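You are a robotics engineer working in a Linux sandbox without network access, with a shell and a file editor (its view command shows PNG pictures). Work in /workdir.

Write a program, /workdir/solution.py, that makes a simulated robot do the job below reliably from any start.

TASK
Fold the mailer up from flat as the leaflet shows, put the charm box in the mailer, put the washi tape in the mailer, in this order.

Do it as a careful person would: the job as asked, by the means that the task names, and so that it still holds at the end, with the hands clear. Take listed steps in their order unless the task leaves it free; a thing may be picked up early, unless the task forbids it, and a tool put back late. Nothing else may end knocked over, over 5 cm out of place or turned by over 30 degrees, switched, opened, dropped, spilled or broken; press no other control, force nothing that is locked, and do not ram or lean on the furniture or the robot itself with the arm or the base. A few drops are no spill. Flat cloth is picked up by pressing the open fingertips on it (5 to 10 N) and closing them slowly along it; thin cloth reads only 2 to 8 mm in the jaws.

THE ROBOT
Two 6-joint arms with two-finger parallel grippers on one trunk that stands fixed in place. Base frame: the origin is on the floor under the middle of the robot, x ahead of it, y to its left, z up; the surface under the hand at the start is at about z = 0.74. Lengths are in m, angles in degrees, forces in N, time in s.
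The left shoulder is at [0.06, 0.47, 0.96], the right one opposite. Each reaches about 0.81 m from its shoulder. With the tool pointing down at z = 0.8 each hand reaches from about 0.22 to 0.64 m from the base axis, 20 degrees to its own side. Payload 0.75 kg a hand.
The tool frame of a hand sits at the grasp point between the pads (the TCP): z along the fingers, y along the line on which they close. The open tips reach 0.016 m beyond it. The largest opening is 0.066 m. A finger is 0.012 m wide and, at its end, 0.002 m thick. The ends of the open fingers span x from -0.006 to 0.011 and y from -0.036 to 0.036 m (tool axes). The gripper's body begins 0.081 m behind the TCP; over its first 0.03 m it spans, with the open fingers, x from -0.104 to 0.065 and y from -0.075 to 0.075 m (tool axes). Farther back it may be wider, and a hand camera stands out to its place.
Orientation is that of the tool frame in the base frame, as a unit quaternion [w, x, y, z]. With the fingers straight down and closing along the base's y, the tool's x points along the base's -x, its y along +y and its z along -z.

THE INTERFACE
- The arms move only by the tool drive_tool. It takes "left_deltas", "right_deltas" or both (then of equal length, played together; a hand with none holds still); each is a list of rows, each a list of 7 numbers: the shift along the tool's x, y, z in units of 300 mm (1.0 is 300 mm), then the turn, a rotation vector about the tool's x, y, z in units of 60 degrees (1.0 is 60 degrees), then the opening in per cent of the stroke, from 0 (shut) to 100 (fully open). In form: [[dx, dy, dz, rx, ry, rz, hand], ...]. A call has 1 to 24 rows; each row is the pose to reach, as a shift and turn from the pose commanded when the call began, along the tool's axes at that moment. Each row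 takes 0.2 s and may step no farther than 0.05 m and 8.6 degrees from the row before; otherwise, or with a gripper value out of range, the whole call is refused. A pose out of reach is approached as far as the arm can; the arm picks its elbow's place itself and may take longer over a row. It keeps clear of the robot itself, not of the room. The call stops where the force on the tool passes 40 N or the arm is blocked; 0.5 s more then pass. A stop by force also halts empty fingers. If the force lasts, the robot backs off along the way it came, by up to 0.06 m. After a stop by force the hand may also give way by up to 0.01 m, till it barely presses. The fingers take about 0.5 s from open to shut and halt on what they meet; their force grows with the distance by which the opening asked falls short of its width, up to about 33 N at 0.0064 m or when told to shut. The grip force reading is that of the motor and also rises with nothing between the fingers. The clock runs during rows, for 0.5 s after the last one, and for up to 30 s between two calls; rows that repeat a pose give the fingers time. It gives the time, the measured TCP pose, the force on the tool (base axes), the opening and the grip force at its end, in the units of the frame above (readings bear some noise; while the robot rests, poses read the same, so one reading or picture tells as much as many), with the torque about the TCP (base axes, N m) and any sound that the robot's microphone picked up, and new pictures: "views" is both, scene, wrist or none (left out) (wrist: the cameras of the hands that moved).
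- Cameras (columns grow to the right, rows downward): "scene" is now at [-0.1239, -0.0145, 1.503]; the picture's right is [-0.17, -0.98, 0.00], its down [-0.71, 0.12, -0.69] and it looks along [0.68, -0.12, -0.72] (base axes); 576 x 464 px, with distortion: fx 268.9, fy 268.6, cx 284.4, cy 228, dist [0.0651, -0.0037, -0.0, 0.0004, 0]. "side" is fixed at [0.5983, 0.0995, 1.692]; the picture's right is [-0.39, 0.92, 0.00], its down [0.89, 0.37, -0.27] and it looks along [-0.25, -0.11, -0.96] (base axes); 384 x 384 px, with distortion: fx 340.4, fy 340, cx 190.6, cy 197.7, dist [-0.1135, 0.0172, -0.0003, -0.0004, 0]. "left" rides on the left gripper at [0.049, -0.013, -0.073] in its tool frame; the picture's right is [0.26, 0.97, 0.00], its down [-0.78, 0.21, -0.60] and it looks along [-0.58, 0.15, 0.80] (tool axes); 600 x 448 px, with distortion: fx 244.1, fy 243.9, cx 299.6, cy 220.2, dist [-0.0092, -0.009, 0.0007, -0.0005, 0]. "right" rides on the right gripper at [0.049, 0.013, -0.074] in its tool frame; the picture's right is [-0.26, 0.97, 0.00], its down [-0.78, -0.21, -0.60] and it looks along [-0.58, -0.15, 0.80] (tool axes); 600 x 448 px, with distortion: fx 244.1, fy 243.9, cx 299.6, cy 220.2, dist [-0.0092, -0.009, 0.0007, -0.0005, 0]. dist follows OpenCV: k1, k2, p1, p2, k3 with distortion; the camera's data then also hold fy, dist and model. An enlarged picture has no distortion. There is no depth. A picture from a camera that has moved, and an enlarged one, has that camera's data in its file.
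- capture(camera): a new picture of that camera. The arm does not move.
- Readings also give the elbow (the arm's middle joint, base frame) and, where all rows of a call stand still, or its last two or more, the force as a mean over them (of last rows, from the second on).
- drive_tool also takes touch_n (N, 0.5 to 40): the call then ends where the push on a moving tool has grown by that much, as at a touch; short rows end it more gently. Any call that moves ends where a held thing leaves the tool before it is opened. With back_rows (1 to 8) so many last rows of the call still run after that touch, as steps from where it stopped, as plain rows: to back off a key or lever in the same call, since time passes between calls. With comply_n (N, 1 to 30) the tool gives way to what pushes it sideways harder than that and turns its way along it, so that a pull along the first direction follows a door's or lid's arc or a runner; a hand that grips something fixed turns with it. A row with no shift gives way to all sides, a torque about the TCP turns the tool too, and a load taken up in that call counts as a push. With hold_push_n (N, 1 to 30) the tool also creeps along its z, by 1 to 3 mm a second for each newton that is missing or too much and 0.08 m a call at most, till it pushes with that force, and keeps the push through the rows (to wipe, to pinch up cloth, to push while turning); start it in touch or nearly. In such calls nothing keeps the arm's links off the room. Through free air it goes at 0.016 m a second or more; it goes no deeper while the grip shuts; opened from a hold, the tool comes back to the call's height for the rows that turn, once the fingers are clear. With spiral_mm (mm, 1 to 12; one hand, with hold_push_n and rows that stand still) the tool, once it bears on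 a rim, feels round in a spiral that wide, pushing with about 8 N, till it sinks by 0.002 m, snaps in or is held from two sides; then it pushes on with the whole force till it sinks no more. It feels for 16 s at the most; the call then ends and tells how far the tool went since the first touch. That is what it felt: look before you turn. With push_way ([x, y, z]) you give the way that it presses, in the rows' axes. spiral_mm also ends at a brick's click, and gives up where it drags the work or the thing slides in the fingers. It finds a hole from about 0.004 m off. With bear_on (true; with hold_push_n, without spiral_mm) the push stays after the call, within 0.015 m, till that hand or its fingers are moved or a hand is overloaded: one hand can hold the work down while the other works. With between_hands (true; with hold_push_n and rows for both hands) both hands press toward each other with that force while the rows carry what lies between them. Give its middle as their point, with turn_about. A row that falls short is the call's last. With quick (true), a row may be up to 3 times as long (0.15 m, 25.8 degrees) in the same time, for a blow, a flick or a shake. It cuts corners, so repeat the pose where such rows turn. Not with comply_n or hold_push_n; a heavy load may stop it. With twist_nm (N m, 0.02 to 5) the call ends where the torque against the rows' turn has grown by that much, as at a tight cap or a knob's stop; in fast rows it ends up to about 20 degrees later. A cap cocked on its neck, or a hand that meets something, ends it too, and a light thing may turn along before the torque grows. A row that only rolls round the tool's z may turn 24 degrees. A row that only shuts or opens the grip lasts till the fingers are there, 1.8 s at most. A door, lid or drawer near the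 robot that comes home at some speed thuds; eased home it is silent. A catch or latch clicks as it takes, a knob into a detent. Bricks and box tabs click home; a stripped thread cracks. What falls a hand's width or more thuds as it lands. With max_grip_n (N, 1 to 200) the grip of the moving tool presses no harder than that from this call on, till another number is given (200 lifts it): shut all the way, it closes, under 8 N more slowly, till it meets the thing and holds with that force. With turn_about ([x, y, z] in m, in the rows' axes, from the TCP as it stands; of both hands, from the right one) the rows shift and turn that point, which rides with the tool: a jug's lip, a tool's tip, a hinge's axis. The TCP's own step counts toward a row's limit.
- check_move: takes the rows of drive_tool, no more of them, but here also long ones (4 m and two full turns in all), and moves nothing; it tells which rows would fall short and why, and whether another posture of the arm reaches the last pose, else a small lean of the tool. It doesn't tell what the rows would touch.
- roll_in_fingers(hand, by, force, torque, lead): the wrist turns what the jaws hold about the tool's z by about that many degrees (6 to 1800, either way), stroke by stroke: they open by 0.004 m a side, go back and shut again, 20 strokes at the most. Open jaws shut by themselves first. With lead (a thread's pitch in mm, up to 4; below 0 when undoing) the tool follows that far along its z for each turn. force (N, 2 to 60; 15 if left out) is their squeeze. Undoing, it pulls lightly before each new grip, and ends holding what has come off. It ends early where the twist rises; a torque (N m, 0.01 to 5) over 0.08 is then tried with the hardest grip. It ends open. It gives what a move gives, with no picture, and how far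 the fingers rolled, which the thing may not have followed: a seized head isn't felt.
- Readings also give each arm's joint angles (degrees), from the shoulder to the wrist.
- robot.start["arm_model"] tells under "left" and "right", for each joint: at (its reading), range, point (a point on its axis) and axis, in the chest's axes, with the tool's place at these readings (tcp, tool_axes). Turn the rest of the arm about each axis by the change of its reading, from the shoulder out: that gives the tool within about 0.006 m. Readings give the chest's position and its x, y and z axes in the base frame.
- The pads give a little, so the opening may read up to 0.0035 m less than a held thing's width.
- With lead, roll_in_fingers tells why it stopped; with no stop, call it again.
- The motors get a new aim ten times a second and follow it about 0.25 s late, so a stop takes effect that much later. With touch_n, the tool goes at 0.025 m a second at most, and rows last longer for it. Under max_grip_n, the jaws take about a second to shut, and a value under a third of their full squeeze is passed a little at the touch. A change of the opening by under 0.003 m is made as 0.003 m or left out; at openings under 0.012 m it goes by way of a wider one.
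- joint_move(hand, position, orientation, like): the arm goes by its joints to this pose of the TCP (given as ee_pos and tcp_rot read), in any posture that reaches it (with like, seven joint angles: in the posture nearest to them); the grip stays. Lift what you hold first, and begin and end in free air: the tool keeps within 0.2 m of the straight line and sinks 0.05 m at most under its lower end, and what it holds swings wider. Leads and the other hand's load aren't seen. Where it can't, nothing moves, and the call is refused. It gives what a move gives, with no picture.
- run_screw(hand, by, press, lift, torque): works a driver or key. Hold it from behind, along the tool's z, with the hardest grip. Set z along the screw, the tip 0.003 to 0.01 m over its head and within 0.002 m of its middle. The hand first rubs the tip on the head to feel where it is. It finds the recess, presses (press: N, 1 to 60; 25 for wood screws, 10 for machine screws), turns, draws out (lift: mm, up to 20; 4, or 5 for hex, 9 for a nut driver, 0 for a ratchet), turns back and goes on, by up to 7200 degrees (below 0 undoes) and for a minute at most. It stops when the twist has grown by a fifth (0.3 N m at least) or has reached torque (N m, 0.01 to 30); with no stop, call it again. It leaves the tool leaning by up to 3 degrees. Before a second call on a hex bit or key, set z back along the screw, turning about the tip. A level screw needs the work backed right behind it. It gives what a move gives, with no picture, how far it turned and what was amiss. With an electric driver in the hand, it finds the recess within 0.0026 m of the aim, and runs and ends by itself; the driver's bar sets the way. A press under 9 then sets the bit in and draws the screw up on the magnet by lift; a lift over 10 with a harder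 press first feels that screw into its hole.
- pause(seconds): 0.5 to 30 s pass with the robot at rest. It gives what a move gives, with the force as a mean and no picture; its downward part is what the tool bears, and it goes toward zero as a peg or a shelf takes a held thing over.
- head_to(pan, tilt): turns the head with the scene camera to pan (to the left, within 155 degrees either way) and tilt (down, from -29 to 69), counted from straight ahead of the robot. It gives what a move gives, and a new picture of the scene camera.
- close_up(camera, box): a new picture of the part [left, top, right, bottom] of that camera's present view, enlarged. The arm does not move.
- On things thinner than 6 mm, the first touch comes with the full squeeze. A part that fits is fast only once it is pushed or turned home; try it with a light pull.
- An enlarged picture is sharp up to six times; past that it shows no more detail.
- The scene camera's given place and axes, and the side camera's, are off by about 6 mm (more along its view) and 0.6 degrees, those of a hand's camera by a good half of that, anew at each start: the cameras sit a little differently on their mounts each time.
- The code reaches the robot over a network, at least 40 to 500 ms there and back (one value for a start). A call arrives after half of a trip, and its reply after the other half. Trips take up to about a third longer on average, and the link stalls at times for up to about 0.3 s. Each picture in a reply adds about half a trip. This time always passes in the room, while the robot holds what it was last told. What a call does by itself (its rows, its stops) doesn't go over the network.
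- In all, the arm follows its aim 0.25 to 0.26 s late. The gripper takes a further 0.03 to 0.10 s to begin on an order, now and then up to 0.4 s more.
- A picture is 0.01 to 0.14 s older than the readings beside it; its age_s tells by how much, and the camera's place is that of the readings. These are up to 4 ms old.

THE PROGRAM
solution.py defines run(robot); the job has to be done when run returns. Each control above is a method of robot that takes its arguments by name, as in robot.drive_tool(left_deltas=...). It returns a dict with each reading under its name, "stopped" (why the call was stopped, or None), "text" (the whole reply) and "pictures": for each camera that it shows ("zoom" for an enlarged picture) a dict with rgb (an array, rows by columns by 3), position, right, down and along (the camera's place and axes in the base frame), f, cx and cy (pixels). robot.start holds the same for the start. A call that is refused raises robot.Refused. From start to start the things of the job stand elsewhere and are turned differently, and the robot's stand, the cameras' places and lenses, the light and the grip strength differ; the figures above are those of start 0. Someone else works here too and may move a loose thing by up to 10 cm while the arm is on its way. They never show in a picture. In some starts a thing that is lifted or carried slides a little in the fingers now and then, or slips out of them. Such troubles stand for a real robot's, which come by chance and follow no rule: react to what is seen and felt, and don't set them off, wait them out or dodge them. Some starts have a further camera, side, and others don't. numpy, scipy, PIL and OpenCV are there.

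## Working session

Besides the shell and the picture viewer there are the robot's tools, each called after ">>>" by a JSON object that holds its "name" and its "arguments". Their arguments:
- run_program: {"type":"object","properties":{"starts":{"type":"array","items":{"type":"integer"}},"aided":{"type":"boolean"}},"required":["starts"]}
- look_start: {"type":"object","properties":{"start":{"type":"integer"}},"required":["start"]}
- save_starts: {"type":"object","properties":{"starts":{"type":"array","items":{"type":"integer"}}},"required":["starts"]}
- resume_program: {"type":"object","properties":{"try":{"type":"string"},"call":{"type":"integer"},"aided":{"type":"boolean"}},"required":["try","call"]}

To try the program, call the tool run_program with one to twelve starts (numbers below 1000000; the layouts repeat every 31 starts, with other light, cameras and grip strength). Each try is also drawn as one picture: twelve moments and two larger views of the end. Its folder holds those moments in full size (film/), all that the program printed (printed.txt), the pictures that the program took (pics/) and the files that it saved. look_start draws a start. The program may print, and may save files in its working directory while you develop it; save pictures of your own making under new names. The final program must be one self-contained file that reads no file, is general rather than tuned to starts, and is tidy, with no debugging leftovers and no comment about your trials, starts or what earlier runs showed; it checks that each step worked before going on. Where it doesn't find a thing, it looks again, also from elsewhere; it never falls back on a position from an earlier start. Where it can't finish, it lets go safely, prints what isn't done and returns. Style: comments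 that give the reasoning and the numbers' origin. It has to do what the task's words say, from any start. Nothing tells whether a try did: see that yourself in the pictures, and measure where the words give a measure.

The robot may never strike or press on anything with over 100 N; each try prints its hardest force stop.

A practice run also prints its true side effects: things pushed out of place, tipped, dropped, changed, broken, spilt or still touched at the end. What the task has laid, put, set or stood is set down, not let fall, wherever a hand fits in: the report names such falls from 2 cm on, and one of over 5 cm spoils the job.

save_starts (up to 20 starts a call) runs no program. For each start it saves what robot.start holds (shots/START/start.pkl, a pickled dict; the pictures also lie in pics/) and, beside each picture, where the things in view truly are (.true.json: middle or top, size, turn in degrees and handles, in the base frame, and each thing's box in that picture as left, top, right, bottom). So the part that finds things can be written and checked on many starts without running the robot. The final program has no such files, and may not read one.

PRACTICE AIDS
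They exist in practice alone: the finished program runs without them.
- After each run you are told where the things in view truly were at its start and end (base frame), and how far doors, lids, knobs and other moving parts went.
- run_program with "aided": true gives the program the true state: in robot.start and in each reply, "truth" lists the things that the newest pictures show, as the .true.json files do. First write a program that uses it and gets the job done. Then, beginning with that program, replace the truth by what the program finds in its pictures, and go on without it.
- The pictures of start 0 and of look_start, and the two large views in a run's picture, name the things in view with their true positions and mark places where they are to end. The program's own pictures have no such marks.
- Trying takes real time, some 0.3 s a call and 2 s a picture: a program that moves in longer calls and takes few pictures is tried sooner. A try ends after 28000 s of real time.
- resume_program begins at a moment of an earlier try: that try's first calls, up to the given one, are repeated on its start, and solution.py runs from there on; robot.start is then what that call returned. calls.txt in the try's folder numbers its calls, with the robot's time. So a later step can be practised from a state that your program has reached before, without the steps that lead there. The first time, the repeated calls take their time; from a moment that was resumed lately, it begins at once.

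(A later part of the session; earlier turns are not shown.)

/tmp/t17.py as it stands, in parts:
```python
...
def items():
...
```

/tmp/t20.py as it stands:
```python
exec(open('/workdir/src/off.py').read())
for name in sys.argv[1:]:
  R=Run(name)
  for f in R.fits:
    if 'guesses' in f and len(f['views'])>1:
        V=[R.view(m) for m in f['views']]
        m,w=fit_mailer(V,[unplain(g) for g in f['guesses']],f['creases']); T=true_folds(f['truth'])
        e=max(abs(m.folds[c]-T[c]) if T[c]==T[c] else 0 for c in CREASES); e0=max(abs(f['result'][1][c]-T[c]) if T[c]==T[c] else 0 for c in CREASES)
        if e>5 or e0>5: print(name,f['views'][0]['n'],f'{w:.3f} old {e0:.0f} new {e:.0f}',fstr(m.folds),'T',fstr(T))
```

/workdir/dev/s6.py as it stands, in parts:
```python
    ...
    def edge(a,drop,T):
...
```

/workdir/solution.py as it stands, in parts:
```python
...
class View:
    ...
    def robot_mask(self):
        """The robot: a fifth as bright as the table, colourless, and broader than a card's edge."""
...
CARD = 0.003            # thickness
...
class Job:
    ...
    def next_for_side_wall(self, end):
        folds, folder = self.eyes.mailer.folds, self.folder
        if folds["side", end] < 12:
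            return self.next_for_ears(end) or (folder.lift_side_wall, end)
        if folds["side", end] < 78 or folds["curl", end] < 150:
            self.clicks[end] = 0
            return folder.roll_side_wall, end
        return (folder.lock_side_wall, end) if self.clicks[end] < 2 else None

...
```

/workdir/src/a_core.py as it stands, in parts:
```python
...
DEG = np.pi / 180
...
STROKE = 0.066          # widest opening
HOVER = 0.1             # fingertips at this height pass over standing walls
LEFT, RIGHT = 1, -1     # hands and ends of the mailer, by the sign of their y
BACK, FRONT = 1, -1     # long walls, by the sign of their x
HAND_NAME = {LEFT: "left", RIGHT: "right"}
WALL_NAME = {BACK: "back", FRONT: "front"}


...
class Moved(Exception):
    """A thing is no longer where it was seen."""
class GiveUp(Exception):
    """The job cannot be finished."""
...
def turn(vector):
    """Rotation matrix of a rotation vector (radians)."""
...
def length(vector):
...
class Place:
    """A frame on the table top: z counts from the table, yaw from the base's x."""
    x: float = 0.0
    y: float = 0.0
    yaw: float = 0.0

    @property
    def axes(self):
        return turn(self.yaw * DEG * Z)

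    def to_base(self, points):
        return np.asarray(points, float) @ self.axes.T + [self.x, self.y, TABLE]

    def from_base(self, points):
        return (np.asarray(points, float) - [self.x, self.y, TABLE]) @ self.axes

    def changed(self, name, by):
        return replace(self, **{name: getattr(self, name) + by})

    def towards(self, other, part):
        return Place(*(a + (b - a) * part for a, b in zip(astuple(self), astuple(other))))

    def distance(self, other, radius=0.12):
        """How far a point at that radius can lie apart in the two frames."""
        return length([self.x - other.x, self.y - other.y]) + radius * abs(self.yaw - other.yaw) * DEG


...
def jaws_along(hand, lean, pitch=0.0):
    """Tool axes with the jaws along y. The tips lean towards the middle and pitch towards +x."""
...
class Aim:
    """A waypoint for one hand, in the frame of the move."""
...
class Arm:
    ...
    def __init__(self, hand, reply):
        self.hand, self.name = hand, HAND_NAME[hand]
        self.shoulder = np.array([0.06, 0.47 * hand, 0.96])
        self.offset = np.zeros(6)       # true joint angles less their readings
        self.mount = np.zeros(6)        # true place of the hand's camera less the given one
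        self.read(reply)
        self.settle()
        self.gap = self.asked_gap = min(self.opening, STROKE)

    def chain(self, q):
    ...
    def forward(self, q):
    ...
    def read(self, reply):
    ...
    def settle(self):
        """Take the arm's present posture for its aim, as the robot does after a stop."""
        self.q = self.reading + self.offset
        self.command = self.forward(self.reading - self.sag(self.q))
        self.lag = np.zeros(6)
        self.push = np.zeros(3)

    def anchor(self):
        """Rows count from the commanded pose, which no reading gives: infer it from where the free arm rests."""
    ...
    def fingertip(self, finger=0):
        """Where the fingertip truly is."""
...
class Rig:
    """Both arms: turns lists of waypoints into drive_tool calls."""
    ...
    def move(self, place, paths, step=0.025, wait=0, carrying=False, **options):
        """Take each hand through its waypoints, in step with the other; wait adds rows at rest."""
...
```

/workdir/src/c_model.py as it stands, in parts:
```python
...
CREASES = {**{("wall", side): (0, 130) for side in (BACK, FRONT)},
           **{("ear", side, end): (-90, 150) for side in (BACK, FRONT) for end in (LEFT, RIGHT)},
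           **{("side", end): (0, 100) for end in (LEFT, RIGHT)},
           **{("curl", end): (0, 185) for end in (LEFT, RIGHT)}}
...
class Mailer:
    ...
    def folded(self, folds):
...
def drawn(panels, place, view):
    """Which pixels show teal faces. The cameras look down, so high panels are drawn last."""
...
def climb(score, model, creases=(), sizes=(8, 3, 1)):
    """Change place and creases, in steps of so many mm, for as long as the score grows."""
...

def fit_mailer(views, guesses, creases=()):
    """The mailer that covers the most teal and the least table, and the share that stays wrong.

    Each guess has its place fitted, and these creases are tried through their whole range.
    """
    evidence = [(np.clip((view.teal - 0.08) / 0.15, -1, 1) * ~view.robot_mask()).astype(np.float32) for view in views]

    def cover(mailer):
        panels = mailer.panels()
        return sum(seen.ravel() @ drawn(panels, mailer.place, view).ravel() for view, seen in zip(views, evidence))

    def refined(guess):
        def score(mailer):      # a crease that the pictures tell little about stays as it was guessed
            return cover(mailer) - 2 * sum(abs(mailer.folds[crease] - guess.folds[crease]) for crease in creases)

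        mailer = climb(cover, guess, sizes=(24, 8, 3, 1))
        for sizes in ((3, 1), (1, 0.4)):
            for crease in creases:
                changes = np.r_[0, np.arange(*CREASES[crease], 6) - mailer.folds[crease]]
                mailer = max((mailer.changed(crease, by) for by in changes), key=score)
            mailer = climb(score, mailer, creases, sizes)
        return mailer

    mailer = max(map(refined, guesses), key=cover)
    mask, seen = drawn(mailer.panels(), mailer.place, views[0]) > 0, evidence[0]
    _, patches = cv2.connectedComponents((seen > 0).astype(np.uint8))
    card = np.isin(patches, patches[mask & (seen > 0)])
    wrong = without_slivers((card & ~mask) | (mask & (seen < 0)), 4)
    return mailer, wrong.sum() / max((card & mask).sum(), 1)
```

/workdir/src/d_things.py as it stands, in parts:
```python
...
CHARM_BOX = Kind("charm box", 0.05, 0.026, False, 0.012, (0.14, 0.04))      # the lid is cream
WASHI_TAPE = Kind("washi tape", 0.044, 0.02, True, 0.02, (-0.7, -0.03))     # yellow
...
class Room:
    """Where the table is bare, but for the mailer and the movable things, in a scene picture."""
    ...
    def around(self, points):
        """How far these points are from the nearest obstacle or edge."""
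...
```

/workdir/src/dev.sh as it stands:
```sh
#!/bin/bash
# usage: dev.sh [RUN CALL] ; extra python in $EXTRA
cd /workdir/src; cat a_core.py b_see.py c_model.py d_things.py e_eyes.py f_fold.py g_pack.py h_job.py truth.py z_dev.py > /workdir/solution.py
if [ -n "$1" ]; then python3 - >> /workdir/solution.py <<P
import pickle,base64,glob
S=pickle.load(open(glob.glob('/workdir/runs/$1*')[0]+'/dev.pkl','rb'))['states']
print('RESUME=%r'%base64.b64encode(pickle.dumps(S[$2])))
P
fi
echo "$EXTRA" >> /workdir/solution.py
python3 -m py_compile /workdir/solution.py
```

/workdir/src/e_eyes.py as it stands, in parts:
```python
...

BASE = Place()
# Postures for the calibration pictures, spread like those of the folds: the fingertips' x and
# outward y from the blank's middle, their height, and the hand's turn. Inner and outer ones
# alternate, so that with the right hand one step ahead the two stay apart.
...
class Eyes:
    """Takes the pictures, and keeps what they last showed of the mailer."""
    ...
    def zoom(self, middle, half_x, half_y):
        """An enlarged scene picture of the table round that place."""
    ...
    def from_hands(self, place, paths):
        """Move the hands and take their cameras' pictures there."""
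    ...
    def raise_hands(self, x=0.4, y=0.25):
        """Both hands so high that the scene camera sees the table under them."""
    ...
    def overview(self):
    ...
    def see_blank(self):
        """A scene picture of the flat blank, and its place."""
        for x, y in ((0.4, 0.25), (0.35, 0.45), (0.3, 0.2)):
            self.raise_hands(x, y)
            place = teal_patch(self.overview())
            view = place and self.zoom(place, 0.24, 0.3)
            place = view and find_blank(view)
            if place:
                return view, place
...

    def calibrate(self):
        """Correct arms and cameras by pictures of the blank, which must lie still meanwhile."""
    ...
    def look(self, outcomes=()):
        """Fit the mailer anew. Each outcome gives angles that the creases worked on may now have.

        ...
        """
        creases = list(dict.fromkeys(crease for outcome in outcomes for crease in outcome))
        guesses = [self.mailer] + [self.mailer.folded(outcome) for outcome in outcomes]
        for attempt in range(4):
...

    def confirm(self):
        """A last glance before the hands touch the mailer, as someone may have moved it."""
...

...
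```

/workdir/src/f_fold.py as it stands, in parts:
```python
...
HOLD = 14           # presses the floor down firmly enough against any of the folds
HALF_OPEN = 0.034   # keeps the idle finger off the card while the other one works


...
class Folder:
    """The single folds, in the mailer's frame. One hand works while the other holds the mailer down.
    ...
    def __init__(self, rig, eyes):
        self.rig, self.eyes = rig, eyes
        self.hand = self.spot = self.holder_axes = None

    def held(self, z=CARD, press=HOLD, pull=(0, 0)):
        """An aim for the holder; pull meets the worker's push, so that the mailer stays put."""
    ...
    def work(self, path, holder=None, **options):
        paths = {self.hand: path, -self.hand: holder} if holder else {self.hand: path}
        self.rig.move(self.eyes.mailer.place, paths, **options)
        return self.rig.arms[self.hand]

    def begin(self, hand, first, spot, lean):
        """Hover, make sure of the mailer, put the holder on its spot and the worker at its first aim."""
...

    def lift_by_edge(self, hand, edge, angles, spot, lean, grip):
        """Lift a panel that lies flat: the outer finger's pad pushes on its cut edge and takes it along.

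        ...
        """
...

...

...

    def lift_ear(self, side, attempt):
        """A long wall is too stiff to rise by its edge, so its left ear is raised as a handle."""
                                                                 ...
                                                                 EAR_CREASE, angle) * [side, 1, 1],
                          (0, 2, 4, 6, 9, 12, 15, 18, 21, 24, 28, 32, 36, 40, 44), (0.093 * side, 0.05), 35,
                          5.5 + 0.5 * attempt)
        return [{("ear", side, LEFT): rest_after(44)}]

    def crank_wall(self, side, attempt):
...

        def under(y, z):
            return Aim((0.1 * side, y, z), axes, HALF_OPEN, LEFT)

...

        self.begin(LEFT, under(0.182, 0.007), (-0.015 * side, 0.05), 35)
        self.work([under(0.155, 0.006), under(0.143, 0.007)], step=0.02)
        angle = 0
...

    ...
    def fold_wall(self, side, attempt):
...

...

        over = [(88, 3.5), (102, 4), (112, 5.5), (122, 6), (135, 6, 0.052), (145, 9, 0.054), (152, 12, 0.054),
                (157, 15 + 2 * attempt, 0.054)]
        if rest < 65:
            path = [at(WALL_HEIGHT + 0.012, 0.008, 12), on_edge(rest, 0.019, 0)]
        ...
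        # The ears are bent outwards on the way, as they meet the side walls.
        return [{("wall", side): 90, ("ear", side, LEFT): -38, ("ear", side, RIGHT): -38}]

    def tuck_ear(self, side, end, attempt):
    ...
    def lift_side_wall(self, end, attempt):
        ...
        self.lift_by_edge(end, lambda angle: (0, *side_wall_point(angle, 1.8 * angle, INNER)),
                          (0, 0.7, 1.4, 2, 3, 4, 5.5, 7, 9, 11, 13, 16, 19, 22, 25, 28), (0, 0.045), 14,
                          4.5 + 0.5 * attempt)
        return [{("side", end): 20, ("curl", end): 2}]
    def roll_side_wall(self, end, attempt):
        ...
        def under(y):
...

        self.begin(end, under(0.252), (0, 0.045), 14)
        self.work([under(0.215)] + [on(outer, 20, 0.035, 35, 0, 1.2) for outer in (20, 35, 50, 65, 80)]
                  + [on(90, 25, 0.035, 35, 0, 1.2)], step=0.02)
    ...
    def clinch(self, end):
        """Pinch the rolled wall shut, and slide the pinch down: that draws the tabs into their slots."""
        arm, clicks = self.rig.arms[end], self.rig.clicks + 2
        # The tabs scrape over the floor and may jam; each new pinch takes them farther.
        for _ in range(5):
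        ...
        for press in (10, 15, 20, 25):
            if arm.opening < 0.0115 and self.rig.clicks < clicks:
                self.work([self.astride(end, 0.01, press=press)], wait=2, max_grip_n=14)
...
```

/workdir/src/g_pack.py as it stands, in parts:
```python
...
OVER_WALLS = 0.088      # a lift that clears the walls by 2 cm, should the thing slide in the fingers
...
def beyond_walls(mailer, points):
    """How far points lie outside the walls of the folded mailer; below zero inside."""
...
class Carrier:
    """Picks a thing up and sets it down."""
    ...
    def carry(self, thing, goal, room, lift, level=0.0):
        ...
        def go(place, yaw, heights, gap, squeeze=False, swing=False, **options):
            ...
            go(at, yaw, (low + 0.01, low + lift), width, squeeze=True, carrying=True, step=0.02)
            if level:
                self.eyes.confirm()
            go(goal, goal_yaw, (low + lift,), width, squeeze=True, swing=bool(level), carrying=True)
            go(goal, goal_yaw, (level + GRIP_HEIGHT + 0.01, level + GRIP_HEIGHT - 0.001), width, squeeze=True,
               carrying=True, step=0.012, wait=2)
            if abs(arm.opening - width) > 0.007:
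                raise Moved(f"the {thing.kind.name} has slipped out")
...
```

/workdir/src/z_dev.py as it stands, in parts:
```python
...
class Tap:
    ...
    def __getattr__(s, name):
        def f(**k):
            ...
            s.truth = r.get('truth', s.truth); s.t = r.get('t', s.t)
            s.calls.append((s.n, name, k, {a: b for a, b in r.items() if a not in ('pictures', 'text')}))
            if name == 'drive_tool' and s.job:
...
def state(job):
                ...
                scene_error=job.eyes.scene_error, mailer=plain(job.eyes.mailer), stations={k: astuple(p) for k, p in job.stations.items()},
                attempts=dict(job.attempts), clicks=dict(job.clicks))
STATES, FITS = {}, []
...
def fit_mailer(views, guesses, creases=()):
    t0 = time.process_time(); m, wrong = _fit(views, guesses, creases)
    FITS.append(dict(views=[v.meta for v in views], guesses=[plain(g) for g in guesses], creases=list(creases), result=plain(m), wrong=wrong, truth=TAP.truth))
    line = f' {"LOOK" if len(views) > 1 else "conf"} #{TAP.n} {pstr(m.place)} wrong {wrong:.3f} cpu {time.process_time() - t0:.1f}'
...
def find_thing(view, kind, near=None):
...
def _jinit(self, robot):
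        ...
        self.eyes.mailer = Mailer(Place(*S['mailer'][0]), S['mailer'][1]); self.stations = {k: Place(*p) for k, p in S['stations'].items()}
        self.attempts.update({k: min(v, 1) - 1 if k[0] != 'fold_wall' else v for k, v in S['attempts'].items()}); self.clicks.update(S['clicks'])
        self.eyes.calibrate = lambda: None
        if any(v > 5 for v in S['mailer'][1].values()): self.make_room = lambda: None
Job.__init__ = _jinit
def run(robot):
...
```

```bash
cd /workdir/src; cat > h_job.py <<'E'


# ---------------------------------------------------------------- the job

# The arms reach round the back wall only with the mailer near them, and round everything else
# only with it a little farther off. Found by tracing the joints through the folds.
STATIONS = {BACK: Place(0.397, 0.012, 6), FRONT: Place(0.457, 0, -6)}
# x and y ranges, in the mailer's frame, of the blank and of where a hand comes as low as the things.
BLANK_AREA = [((-0.13, 0.13), (-0.168, 0.168)), ((-0.068, 0.068), (-0.243, 0.243))]
HAND_AREA = {BACK: [((0.06, 0.16), (0.1, 0.31))],
             FRONT: [((-0.18, -0.07), (0.1, 0.31)), ((-0.02, 0.02), (-0.3, 0.3))]}
# Where the things go in the mailer; the jaws close along these y, which keeps the fingers off
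# the walls and off the first thing.
SPOTS = {CHARM_BOX: Place(0, 0.028, 0), WASHI_TAPE: Place(0, -0.045, 90)}
ATTEMPTS = 7


def points_in(areas, place):
    return place.to_base([(x, y, 0) for xs, ys in areas for x in np.linspace(*xs, 14) for y in np.linspace(*ys, 40)])


class Job:
    def __init__(self, robot):
        self.rig = Rig(robot)
        self.eyes = Eyes(self.rig)
        self.folder = Folder(self.rig, self.eyes)
        self.carrier = Carrier(self.rig, self.eyes)
        self.stations = STATIONS
        self.attempts = Counter()

    def count(self, name, *which):
        """The number of earlier attempts at this; gives up after too many."""
        self.attempts[(name, *which)] += 1
        if self.attempts[(name, *which)] > ATTEMPTS:
            raise GiveUp(f"{ATTEMPTS} attempts to {name.replace('_', ' ')} have failed")
        return self.attempts[(name, *which)] - 1

    def withdraw(self):
        """Let go and draw back along the fingers. The lower hand goes last, as it may hold the mailer down."""
        for arm in sorted(self.rig.arms.values(), key=lambda arm: -arm.fingertip()[2]):
            tip, tool = BASE.from_base(arm.fingertip()), arm.forward(arm.reading + arm.offset)[1]
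            back = tip - 0.04 * tool[:, 2]
            gap = min(STROKE, arm.opening + 0.012) if arm.opening > 0.001 else 0.0
            path = [Aim(point, tool, gap) for point in (tip, tip, tip, back, back + Z * max(0, HOVER + 0.03 - back[2]))]
            with suppress(Blocked):
                self.rig.move(BASE, {arm.hand: path}, step=0.02, max_grip_n=200)

    def choose_stations(self):
        """Shift the work sideways where that keeps it clear of a thing that must stay."""
        things = [self.eyes.find(kind) for kind in SPOTS]
        room = Room(self.eyes.overview(), things)

        def clearance(stations):    # beside the mailer; in front it may overhang the table's edge
            points = np.vstack([points_in(BLANK_AREA + HAND_AREA[side], place) for side, place in stations.items()])
            return min(room.around(points[points[:, 0] > 0.38]).min(), 0.012)

        self.stations = max(({side: place.changed("y", by) for side, place in STATIONS.items()}
                             for by in (0, 0.01, -0.01, 0.02, -0.02)), key=clearance)

    def make_room(self):
        """Set the things to pack aside where the blank will sweep or a hand come near them."""
        stops = [self.eyes.mailer.place, self.stations[BACK], self.stations[FRONT]]
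        sweep = [a.towards(b, part) for a, b in zip(stops, stops[1:]) for part in np.linspace(0, 1, 5)]
        area = cKDTree(np.vstack([points_in(BLANK_AREA, place) for place in sweep]
                                 + [points_in(HAND_AREA[side], place) for side, place in self.stations.items()])[:, :2])
        for kind in SPOTS:
            reach = kind.width * (0.5 if kind.is_round else 0.71) + 0.012
            while area.query((thing := self.eyes.find(kind)).place.point)[0] < reach:
                self.count("set aside the " + kind.name)
                room = Room(self.eyes.overview(), [thing])
                spots = np.c_[room.x.ravel(), room.y.ravel()]
                spots = spots[(area.query(spots)[0] > reach + 0.012) & (room.around(spots) > 0.07) & (spots[:, 0] < 0.58)]
                if not len(spots):
                    print(f"There is no room to set the {kind.name} aside.")
                    break
                spot = spots[np.argmin(np.linalg.norm(spots - thing.place.point, axis=1))]
                free = room.around(np.linspace(thing.place.point, spot, 20)).min() > 0.04
                self.attempt(self.carrier.carry, thing, Place(*spot), room, 0.012 if free else 0.05)

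    def attempt(self, action, *arguments):
        """The action's result, or else the trouble that has ended it."""
        try:
            return action(*arguments)
        except (Blocked, Moved) as trouble:
            print(f"{action.__name__}: {trouble}")
            self.withdraw()
            return trouble

    def next_for_wall(self, side):
        folds, folder = self.eyes.mailer.folds, self.folder
        wall, ear = folds["wall", side], folds["ear", side, LEFT]
        # A wall that leans out holds its ears up in the way of the side walls; some degrees do no harm.
        if wall > 88 - 1.5 * self.attempts["fold_wall", side]:
            return None
        if wall < 12:
            return folder.lift_ear if ear < 12 else folder.crank_wall, side
        return folder.flatten_ear if ear > 13 and wall < 65 else folder.fold_wall, side

    def next_for_ends(self):
        folds, folder = self.eyes.mailer.folds, self.folder
        for end in (LEFT, RIGHT):
            for side in (BACK, FRONT):
                if folds["ear", side, end] < 75 and folds["side", end] < 30:
                    return folder.tuck_ear, side, end
        for end in (LEFT, RIGHT):
            if folds["side", end] < 12:
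                return folder.lift_side_wall, end
            if folds["side", end] < 78 or folds["curl", end] < 150:
                return folder.roll_side_wall, end
            if folder.clicks[end] < 2 and self.attempts["lock_side_wall", end] < 3:
                return folder.lock_side_wall, end
        return None

    def fold_until_done(self, choose, station):
        """Make the fold that the pictures call for, and look again, till there is none."""
        self.make_room()
        self.eyes.look()
        while step := choose():
            fold, *arguments = step
            mailer, drags = self.eyes.mailer, ("drag", *arguments, fold.__name__)
            # With both side walls up, two hands no longer fit on the mailer to drag it.
            if (mailer.place.distance(station) > 0.018 + 0.006 * self.attempts[drags]
                    and min(mailer.folds["side", end] for end in (LEFT, RIGHT)) < 30):
                outcomes = self.attempt(self.folder.drag, station, self.count(*drags))
            else:
                outcomes = self.attempt(fold, *arguments, self.count(fold.__name__, *arguments))
            if isinstance(outcomes, Blocked):       # anything may have happened, or a thing lies in the way
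                self.eyes.look([mailer.folds])
                self.make_room()
            self.eyes.look([] if isinstance(outcomes, Exception) else outcomes)

    def fold(self):
        self.eyes.calibrate()
        self.choose_stations()
        for side in (BACK, FRONT):
            self.fold_until_done(partial(self.next_for_wall, side), self.stations[side])
        self.fold_until_done(self.next_for_ends, self.stations[FRONT])
        for end in (LEFT, RIGHT):
            if self.folder.clicks[end] < 2:
                print(f"The {HAND_NAME[end]} side wall stays rolled, but not both its tabs were heard to click.")

    def pack(self, kind):
        set_down = False
        while True:
            thing = self.eyes.find(kind)
            mailer = self.eyes.locate()
            inside = -beyond_walls(mailer, thing.place.to_base(Z))
            # A thing that has fallen in is set down properly, unless it lies too near a wall for the fingers.
            if inside > 0.008 and (set_down or inside < 0.045):
                return
            self.count("pack the " + kind.name)
            goal = Place(*mailer.place.to_base((*SPOTS[kind].point, 0))[:2], mailer.place.yaw + SPOTS[kind].yaw)
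            room = Room(self.eyes.overview(), [thing])
            set_down = not self.attempt(self.carrier.carry, thing, goal, room, OVER_WALLS, CARD)


def run(robot):
    job = Job(robot)
    steps = [("fold the mailer", job.fold)] + [(f"put the {kind.name} in", partial(job.pack, kind)) for kind in SPOTS]
    for number, (_, step) in enumerate(steps):
        try:
            step()
        except (GiveUp, Blocked, robot.Refused) as trouble:
            print(f"Stopped: {trouble}. Not done: {', '.join(name for name, _ in steps[number:])}.")
            with suppress(Blocked, robot.Refused):
                job.withdraw()
                job.eyes.raise_hands()
            return
    print("The mailer is folded, and the charm box and the washi tape are in it.")
E
python3 - <<'P'
s=open('a_core.py').read()
s=s.replace('''    @property
    def axes(self):
        return turn(self.yaw * DEG * Z)
''','''    @property
    def point(self):
        return np.array([self.x, self.y])

    @property
    def axes(self):
        return turn(self.yaw * DEG * Z)
''')
s=s.replace("return length([self.x - other.x, self.y - other.y]) + radius","return length(self.point - other.point) + radius")
s=s.replace('''WALL_NAME = {BACK: "back", FRONT: "front"}
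''','')
s=s.replace('''        self.settle()
        self.gap = self.asked_gap = min(self.opening, STROKE)
''','''        self.settle()
''')
s=s.replace('''        self.lag = np.zeros(6)
        self.push = np.zeros(3)
''','''        self.lag = np.zeros(6)
        self.push = np.zeros(3)
        self.gap = self.asked_gap = float(np.clip(self.opening, 0, STROKE))
''')
open('a_core.py','w').write(s)

s=open('c_model.py').read()
a=s.index('def fit_mailer'); b=s.index('    mailer = max(map(refined, guesses), key=cover)')
s=s[:a]+'''def variants(mailer, crease):
    """The mailer with that crease at any angle, and the panels beyond it as they are or in a usual state."""
    name, which, *_ = crease
    beyond = {"wall": [{("ear", which, end): angle for end in (LEFT, RIGHT)} for angle in (-25, 0, 90)],
              "side": [{("curl", which): angle} for angle in (10, 90, 180)]}.get(name, [])
    return [mailer] + [mailer.folded({crease: angle, **rest})
                       for angle in np.arange(*CREASES[crease], 6.0) for rest in [{}] + beyond]


def fit_mailer(views, guesses, creases=None):
    """The mailer that covers the most teal and the least table, and the share that stays wrong.

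    Each guess has its place fitted. Where creases are given, they are tried through their whole
    range, and the others near their guess.
    """
    evidence = [(np.clip((view.teal - 0.08) / 0.15, -1, 1) * ~view.robot_mask()).astype(np.float32) for view in views]

    def cover(mailer):
        panels = mailer.panels()
        return sum(seen.ravel() @ drawn(panels, mailer.place, view).ravel() for view, seen in zip(views, evidence))

    def refined(guess):
        def score(mailer):      # a crease that the pictures tell little about stays as it was guessed
            return cover(mailer) - 2 * sum(abs(mailer.folds[crease] - guess.folds[crease]) for crease in CREASES)

        mailer = climb(cover, guess, sizes=(24, 8, 3, 1))
        if creases is None:
            return mailer
        for free, sizes in ((creases, (3, 1)), (CREASES, (1, 0.4))):
            for crease in creases:
                mailer = max(variants(mailer, crease), key=score)
            mailer = climb(score, mailer, free, sizes)
        return mailer

'''+s[b:]
open('c_model.py','w').write(s)

s=open('e_eyes.py').read()
a=s.index('    def confirm(self):')
s=s[:a]+'''    def glance(self):
        """The mailer in a new scene picture, its folds taken as they were."""
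        return fit_mailer([self.zoom(self.mailer.place, 0.17, 0.27)], [self.mailer])[0]

    def confirm(self, tolerance=0.006):
        """A last glance before a hand comes down on the mailer, as someone may have moved it."""
        if self.glance().place.distance(self.mailer.place) > tolerance:
            raise Moved("the mailer has been moved")

    def locate(self):
        """Follow the finished mailer to wherever it is now."""
        for _ in range(4):
            last, self.mailer = self.mailer, self.glance()
            if self.mailer.place.distance(last.place) < 0.02:
                break
        return self.mailer

    def search(self):
        """Pictures of the table from ever more places. Only a hand can see behind the mailer's walls."""
        for x, y in HANDS_UP:
            self.raise_hands(x, y)
            yield self.overview()
            for middle in (0.35, -0.35, 0):
                yield self.zoom(Place(0.45, middle), 0.3, 0.3)
        place = self.mailer.place
        for hand in (LEFT, RIGHT):
            # The hand's camera looks forwards, so the hand stays on the near side of what it is to see.
            for x, y in ((place.x - 0.04, place.y * hand), (0.3, 0.3), (0.42, 0.3), (0.42, 0.48), (0.5, 0.1)):
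                yield from self.from_hands(BASE, {hand: [
                    Aim((x, y * hand, 0.18), jaws_along(hand, 15, -10), STROKE, swing=True)]})
            self.raise_hands()

    def find(self, kind):
        for view in self.search():
            thing = find_thing(view, kind)
            if thing and not view.arm:
                thing = find_thing(self.zoom(thing.place, 0.15, 0.2), kind, thing.place)
            if thing:
                if view.arm:
                    self.raise_hands()
                return thing
        raise GiveUp(f"the {kind.name} is not to be seen")
'''
s=s.replace('''        for x, y in ((0.4, 0.25), (0.35, 0.45), (0.3, 0.2)):
            self.raise_hands(x, y)
            place =''','''        for x, y in HANDS_UP:
            self.raise_hands(x, y)
            place =''')
s=s.replace('''BASE = Place()
''','''BASE = Place()
HANDS_UP = ((0.4, 0.25), (0.35, 0.45), (0.3, 0.2))     # x and outward y; each hides other parts of the table
''')
open('e_eyes.py','w').write(s)

s=open('f_fold.py').read()
s=s.replace('''HALF_OPEN = 0.034   # keeps the idle finger off the card while the other one works
''','')
s=s.replace('''        self.hand = self.spot = self.holder_axes = None
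''','''        self.hand = self.spot = self.holder_axes = None
        self.clicks = Counter()     # heard at each end since its side wall was last rolled
''')
s=s.replace('''        self.rig.move(self.eyes.mailer.place, paths, **options)
        return self.rig.arms[self.hand]
''','''        heard = self.rig.clicks
        try:
            self.rig.move(self.eyes.mailer.place, paths, **options)
        finally:
            self.clicks[self.hand] += self.rig.clicks - heard
        return self.rig.arms[self.hand]
''')
a=s.index('    def lift_by_edge'); b=s.index('    def lift_ear')
s=s[:a]+'''    def lift_by_edge(self, hand, edge, angles, spot, lean):
        """Lift a panel that lies flat: the outer finger's pad pushes on its cut edge and takes it along.

        edge(angle) is where the edge is as the panel rises. The pad meets the edge almost squarely,
        leaning just enough to keep the other finger off the card.
        """
        def aim(angle, out=0.0, up=0.0, push=0.0, down=0.0):
            x, y, z = edge(angle)
            return Aim((x, hand * (y + out), z - CARD / 2 + up), jaws_along(hand, 9), 0.056, hand,
                       (0, -hand * push, -down))

        def against(push):
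            return self.held(pull=(0, hand * push / 2))

        self.begin(hand, aim(0, 0.008), spot, lean)
        # The tip bears on the table, or it would ride up over the thin edge.
        push = 4.5
        arm = self.work([aim(0, 0.008, down=4), aim(0, down=4), aim(0, push=push, down=4)],
                        [self.held(), self.held(), against(push)], step=0.005)
        # The joints' friction takes an unknown part of the push; the gripper's motor feels the rest.
        while arm.grip_force < 4 and push < 9:
            push += min(2, 0.9 * (4.5 - arm.grip_force))
            self.work([aim(0, push=push, down=4)], [against(push)])
        # Once the edge is up, the full push would buckle the creases.
        pushes = [push * max(0.55, 1 - edge(angle)[2] / 0.08) for angle in angles]
        self.work([aim(angle, push=push) for angle, push in zip(angles, pushes)], [*map(against, pushes)],
                  step=0.012, wait=1)
        top = angles[-1]
        self.work([aim(0.75 * top, 0.009), aim(0.6 * top, 0.02), aim(0.6 * top, 0.025, 0.04),
                   aim(0, 0.01, HOVER + 0.02)], [self.held()])
        self.end()

'''+s[b:]
s=s.replace('''(0, 2, 4, 6, 9, 12, 15, 18, 21, 24, 28, 32, 36, 40, 44), (0.093 * side, 0.05), 35,
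                          5.5 + 0.5 * attempt)''','''(0, 2, 4, 6, 9, 12, 15, 18, 21, 24, 28, 32, 36, 40, 44), (0.093 * side, 0.05), 35)''')
s=s.replace('''(0, 0.7, 1.4, 2, 3, 4, 5.5, 7, 9, 11, 13, 16, 19, 22, 25, 28), (0, 0.045), 14,
                          4.5 + 0.5 * attempt)''','''(0, 0.7, 1.4, 2, 3, 4, 5.5, 7, 9, 11, 13, 16, 19, 22, 25, 28, 31), (0, 0.045), 14)''')
s=s.replace("axes, HALF_OPEN, LEFT)","axes, 0.034, LEFT)")
s=s.replace('''under(0.182, 0.007), (-0.015 * side, 0.05), 35)
        self.work([under(0.155, 0.006), under(0.143, 0.007)], step=0.02)''','''under(0.182, 0.007), (-0.015 * side, 0.05), 35)
        self.work([under(0.155, 0.006), under(0.143, 0.007)], step=0.02)''')
s=s.replace('''        over = [(88, 3.5), (102, 4), (112, 5.5), (122, 6), (135, 6, 0.052), (145, 9, 0.054), (152, 12, 0.054),
                (157, 15 + 2 * attempt, 0.054)]
''','''        # Angle, push and radius. The ears bind on the side walls and give way only bit by bit,
        # so the last part is pushed twice.
        last = [(135, 6, 0.052), (145, 9, 0.054), (152, 13, 0.054), (157, 17 + min(attempt, 2), 0.054)]
        over = [(88, 3.5), (102, 4), (112, 5.5), (122, 6), *last, last[-1], (145, 4, 0.054), (122, 2), (110, 1), *last]
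''')
s=s.replace('''        return [{("wall", side): 90, ("ear", side, LEFT): -38, ("ear", side, RIGHT): -38}]
''','''        return [{("wall", side): wall, ("ear", side, LEFT): ear, ("ear", side, RIGHT): ear}
                for wall, ear in ((88, -38), (75, -5))]
''')
s=s.replace('''        self.begin(end, under(0.252), (0, 0.045), 14)
''','''        self.clicks[end] = 0
        self.begin(end, under(0.252), (0, 0.045), 14)
''')
s=s.replace('''        arm, clicks = self.rig.arms[end], self.rig.clicks + 2
''','''        arm = self.rig.arms[end]
''').replace("arm.opening < 0.0115 and self.rig.clicks < clicks:","arm.opening < 0.0115 and self.clicks[end] < 2:")
open('f_fold.py','w').write(s)

s=open('g_pack.py').read()
s=s.replace('''            if level:
                self.eyes.confirm()
            go(goal, goal_yaw, (low + lift,), width, squeeze=True, swing=bool(level), carrying=True)
''','''            go(goal, goal_yaw, (low + lift,), width, squeeze=True, swing=bool(level), carrying=True)
            if level:
                self.eyes.confirm(0.01)
''')
open('g_pack.py','w').write(s)

s=open('z_dev.py').read()
s=s.replace("def fit_mailer(views, guesses, creases=()):","def fit_mailer(views, guesses, creases=None):").replace("creases=list(creases),","creases=creases and list(creases),")
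s=s.replace("clicks=dict(job.clicks))","clicks=dict(job.folder.clicks))").replace("self.clicks.update(S['clicks'])","self.folder.clicks.update(S['clicks'])")
s=s.replace("        if any(v > 5 for v in S['mailer'][1].values()): self.make_room = lambda: None\n","        self.choose_stations = lambda: None\n")
s=s.replace("            s.calls.append(","            if s.job and name == 'drive_tool': r = dict(r); r['aimq'] = {h: (a.q.copy(), a.offset.copy()) for h, a in s.job.rig.arms.items()}\n            s.calls.append(")
open('z_dev.py','w').write(s)
P
sed -i "s/m,w=fit_mailer(V,\[unplain(g) for g in f\['guesses'\]\],f\['creases'\]); T=/t0=time.time(); m,w=fit_mailer(V,[unplain(g) for g in f['guesses']],f['creases'] or []); t0=time.time()-t0; T=/; s/if e>5 or e0>5: print(name,/if e>5 or e0>5: print(name,f'{t0:.1f}s',/" /tmp/t20.py
./dev.sh; (OMP_NUM_THREADS=1 python3 /tmp/t20.py 050_start0 053_start3 057_start2 > /tmp/a.txt 2>&1 & OMP_NUM_THREADS=1 python3 /tmp/t20.py 050_start2 050_start3 050_start7 057_start7 > /tmp/b.txt 2>&1; wait); cat /tmp/a.txt /tmp/b.txt | sed 's/  */ /g'
```

```text
050_start0 1.9s 110 0.004 old 76 new 2 78 0 | -18 -19 1 1 | 0 0 1 0 T 78 nan | -16 -18 0 1 | 0 0 1 0
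050_start0 1.6s 120 0.004 old 20 new 2 31 1 | 21 -1 2 1 | 0 0 0 0 T 31 nan | 20 -2 0 1 | 0 0 0 0
050_start0 1.7s 127 0.004 old 20 new 2 31 1 | 9 -1 1 2 | 0 0 0 1 T 31 nan | 10 -2 0 1 | 0 0 0 0
050_start0 1.7s 197 0.008 old 89 new 2 85 73 | -36 -36 6 0 | 0 0 0 0 T nan 73 | -35 -35 5 -1 | -0 0 0 0
050_start0 6.7s 199 0.007 old 95 new 1 85 73 | -36 -36 6 0 | 0 0 0 0 T nan 73 | -35 -35 5 -1 | -0 0 0 0
050_start0 8.8s 201 0.007 old 95 new 1 85 73 | -36 -36 6 0 | 0 0 0 0 T 84 nan | -35 -35 5 -1 | -0 0 0 0
050_start0 11.6s 203 0.007 old 95 new 1 86 72 | -35 -35 6 0 | 0 0 0 0 T nan 73 | -35 -35 5 -1 | -0 0 0 0
050_start0 0.9s 214 0.029 old 96 new 94 85 130 | 93 -36 -88 -90 | 0 0 0 0 T nan 73 | 92 -35 6 -1 | 0 0 0 0
050_start0 7.2s 216 0.008 old 96 new 1 86 73 | 92 -36 6 -1 | 0 0 0 0 T nan 73 | 92 -35 6 -1 | 0 0 0 0
050_start0 9.6s 218 0.008 old 96 new 1 85 73 | 92 -36 6 -1 | 0 0 0 0 T 85 nan | 92 -35 6 -1 | 0 0 0 0
050_start0 11.9s 220 0.008 old 96 new 1 86 72 | 93 -35 6 0 | 0 0 0 0 T nan 73 | 92 -35 6 -1 | 0 0 0 0
050_start0 0.9s 231 0.028 old 89 new 88 85 130 | 93 -36 96 -89 | 0 0 0 0 T nan 70 | 91 -35 91 -1 | 0 0 0 0
050_start0 1.4s 278 0.006 old 7 new 2 85 70 | 93 91 93 94 | 15 0 19 0 T nan 70 | 91 91 91 94 | 14 0 20 0
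050_start0 2.6s 289 0.011 old 5 new 5 86 72 | 91 93 88 94 | 47 0 79 0 T 84 nan | 91 90 87 93 | 51 0 75 0
050_start0 0.4s 294 0.009 old 5 new 2 86 72 | 91 92 89 93 | 49 0 76 0 T 84 nan | 91 90 87 93 | 51 0 74 0
050_start0 0.8s 303 0.008 old 17 new 3 85 72 | 92 91 78 93 | 43 0 71 0 T nan 73 | 91 90 75 93 | 42 -0 74 1
050_start0 4.5s 316 0.010 old 12 new 2 86 72 | 90 91 92 94 | 49 0 76 2 T nan 74 | 91 90 91 93 | 51 0 74 1
050_start0 0.7s 325 0.009 old 7 new 2 86 72 | 91 90 88 93 | 45 0 73 1 T nan 73 | 91 90 86 93 | 45 0 74 1
053_start3 2.9s 245 0.004 old 6 new 6 88 87 | 92 92 95 91 | 90 0 184 0 T nan 88 | 90 91 90 91 | 90 0 179 0
053_start3 1.6s 257 0.003 old 6 new 6 88 88 | 91 91 95 91 | 91 1 185 4 T nan 88 | 90 91 90 91 | 90 0 179 8
053_start3 1.6s 269 0.002 old 6 new 6 88 88 | 94 92 95 93 | 89 18 185 10 T nan 88 | 90 91 90 91 | 90 16 179 13
053_start3 2.6s 283 0.003 old 6 new 41 89 89 | 94 94 95 90 | 90 90 185 138 T nan 89 | 90 90 90 90 | 90 90 179 179
057_start2 1.1s 118 0.004 old 12 new 9 0 1 | 12 14 11 15 | 19 0 3 0 T nan 0 | 13 13 11 14 | 15 0 12 0
057_start2 1.1s 135 0.004 old 12 new 8 0 1 | 13 13 12 15 | 19 0 4 10 T nan 0 | 13 13 11 14 | 15 0 12 11
050_start2 2.9s 254 0.002 old 11 new 11 87 87 | 93 92 93 92 | 90 0 183 0 T nan 87 | 90 92 90 92 | 89 0 172 0
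050_start2 2.0s 262 0.002 old 11 new 12 87 87 | 93 92 93 92 | 90 0 184 0 T nan 87 | 90 92 90 92 | 89 -0 172 0
050_start2 1.9s 273 0.001 old 12 new 12 87 87 | 93 92 93 92 | 90 0 183 0 T nan 87 | 90 92 90 92 | 89 0 171 0
050_start2 1.9s 284 0.001 old 12 new 12 87 87 | 93 92 93 92 | 90 0 183 0 T nan 87 | 90 92 90 91 | 89 0 171 0
050_start2 2.0s 295 0.001 old 13 new 13 87 87 | 93 92 93 92 | 90 0 183 0 T nan 87 | 90 92 90 91 | 89 0 170 0
050_start2 2.3s 306 0.002 old 14 new 14 87 86 | 93 92 93 92 | 90 0 183 0 T nan 87 | 90 92 90 91 | 89 -0 169 0
050_start3 5.7s 239 0.735 old 180 new 180 84 84 | 96 92 95 68 | 78 0 0 0 T 87 87 | 90 90 90 90 | 10 90 nan 180
050_start3 11.7s 241 0.175 old 106 new 172 14 70 | 33 48 28 -18 | 34 84 8 6 T 87 87 | 90 90 90 90 | 90 14 180 nan
050_start3 13.7s 243 0.197 old 130 new 160 16 61 | 27 43 -10 -30 | 29 72 20 0 T 87 87 | 90 90 90 90 | 90 14 180 2
050_start3 18.3s 245 0.141 old 180 new 180 24 54 | 26 42 -29 -31 | 13 67 0 0 T 87 87 | 90 90 90 90 | 90 14 180 2
050_start7 2.1s 96 0.004 old 73 new 1 77 1 | -13 -17 0 0 | 0 0 1 0 T 77 nan | -13 -17 0 1 | 0 0 1 0
050_start7 1.9s 105 0.004 old 73 new 1 77 0 | -11 -17 1 0 | 0 0 0 0 T 77 nan | -11 -17 0 1 | 0 0 1 0
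050_start7 1.9s 114 0.004 old 73 new 1 77 0 | -11 -17 1 1 | 0 0 0 0 T 77 nan | -11 -17 0 1 | -0 0 1 0
050_start7 1.7s 123 0.003 old 73 new 1 77 1 | -12 -17 -1 1 | 0 0 1 0 T 77 nan | -11 -17 0 1 | 0 0 1 0
050_start7 1.8s 132 0.004 old 72 new 1 77 1 | -12 -18 -1 0 | 0 0 0 0 T 77 nan | -11 -17 0 1 | 0 0 1 0
050_start7 1.2s 144 0.003 old 59 new 52 12 0 | 11 16 0 -2 | 0 0 1 1 T 64 0 | -7 -12 1 nan | 0 -0 0 0
050_start7 1.3s 146 0.003 old 59 new 53 11 0 | 12 15 1 2 | 0 0 0 1 T 64 0 | -7 -12 1 1 | 0 -0 0 0
050_start7 0.5s 155 0.004 old 64 new 55 14 0 | 8 15 1 1 | 0 0 0 1 T 68 nan | -7 -12 1 1 | 0 -0 1 1
057_start7 1.1s 125 0.004 old 14 new 4 0 0 | 12 14 11 13 | 18 0 10 0 T nan 0 | 13 14 11 12 | 16 0 14 0
057_start7 1.6s 142 0.005 old 14 new 13 0 1 | 13 13 11 13 | 22 18 1 5 T 0 nan | 13 14 11 12 | 16 15 14 13
```

```bash
cd /workdir/src; python3 - <<'P'
s=open('h_job.py').read()
s=s.replace('''            if folds["side", end] < 78 or folds["curl", end] < 150:
''','''            if folds["side", end] < 72:     # unless it is caught inside, a rolled wall springs back to 50 degrees
''')
open('h_job.py','w').write(s)
s=open('e_eyes.py').read()
s=s.replace('''        creases = list(dict.fromkeys(crease for outcome in outcomes for crease in outcome))
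''','''        creases = [crease for crease in CREASES if crease[0] == "wall" or any(crease in each for each in outcomes)]
''')
open('e_eyes.py','w').write(s)
P
./dev.sh
```

```text
(no output)
```

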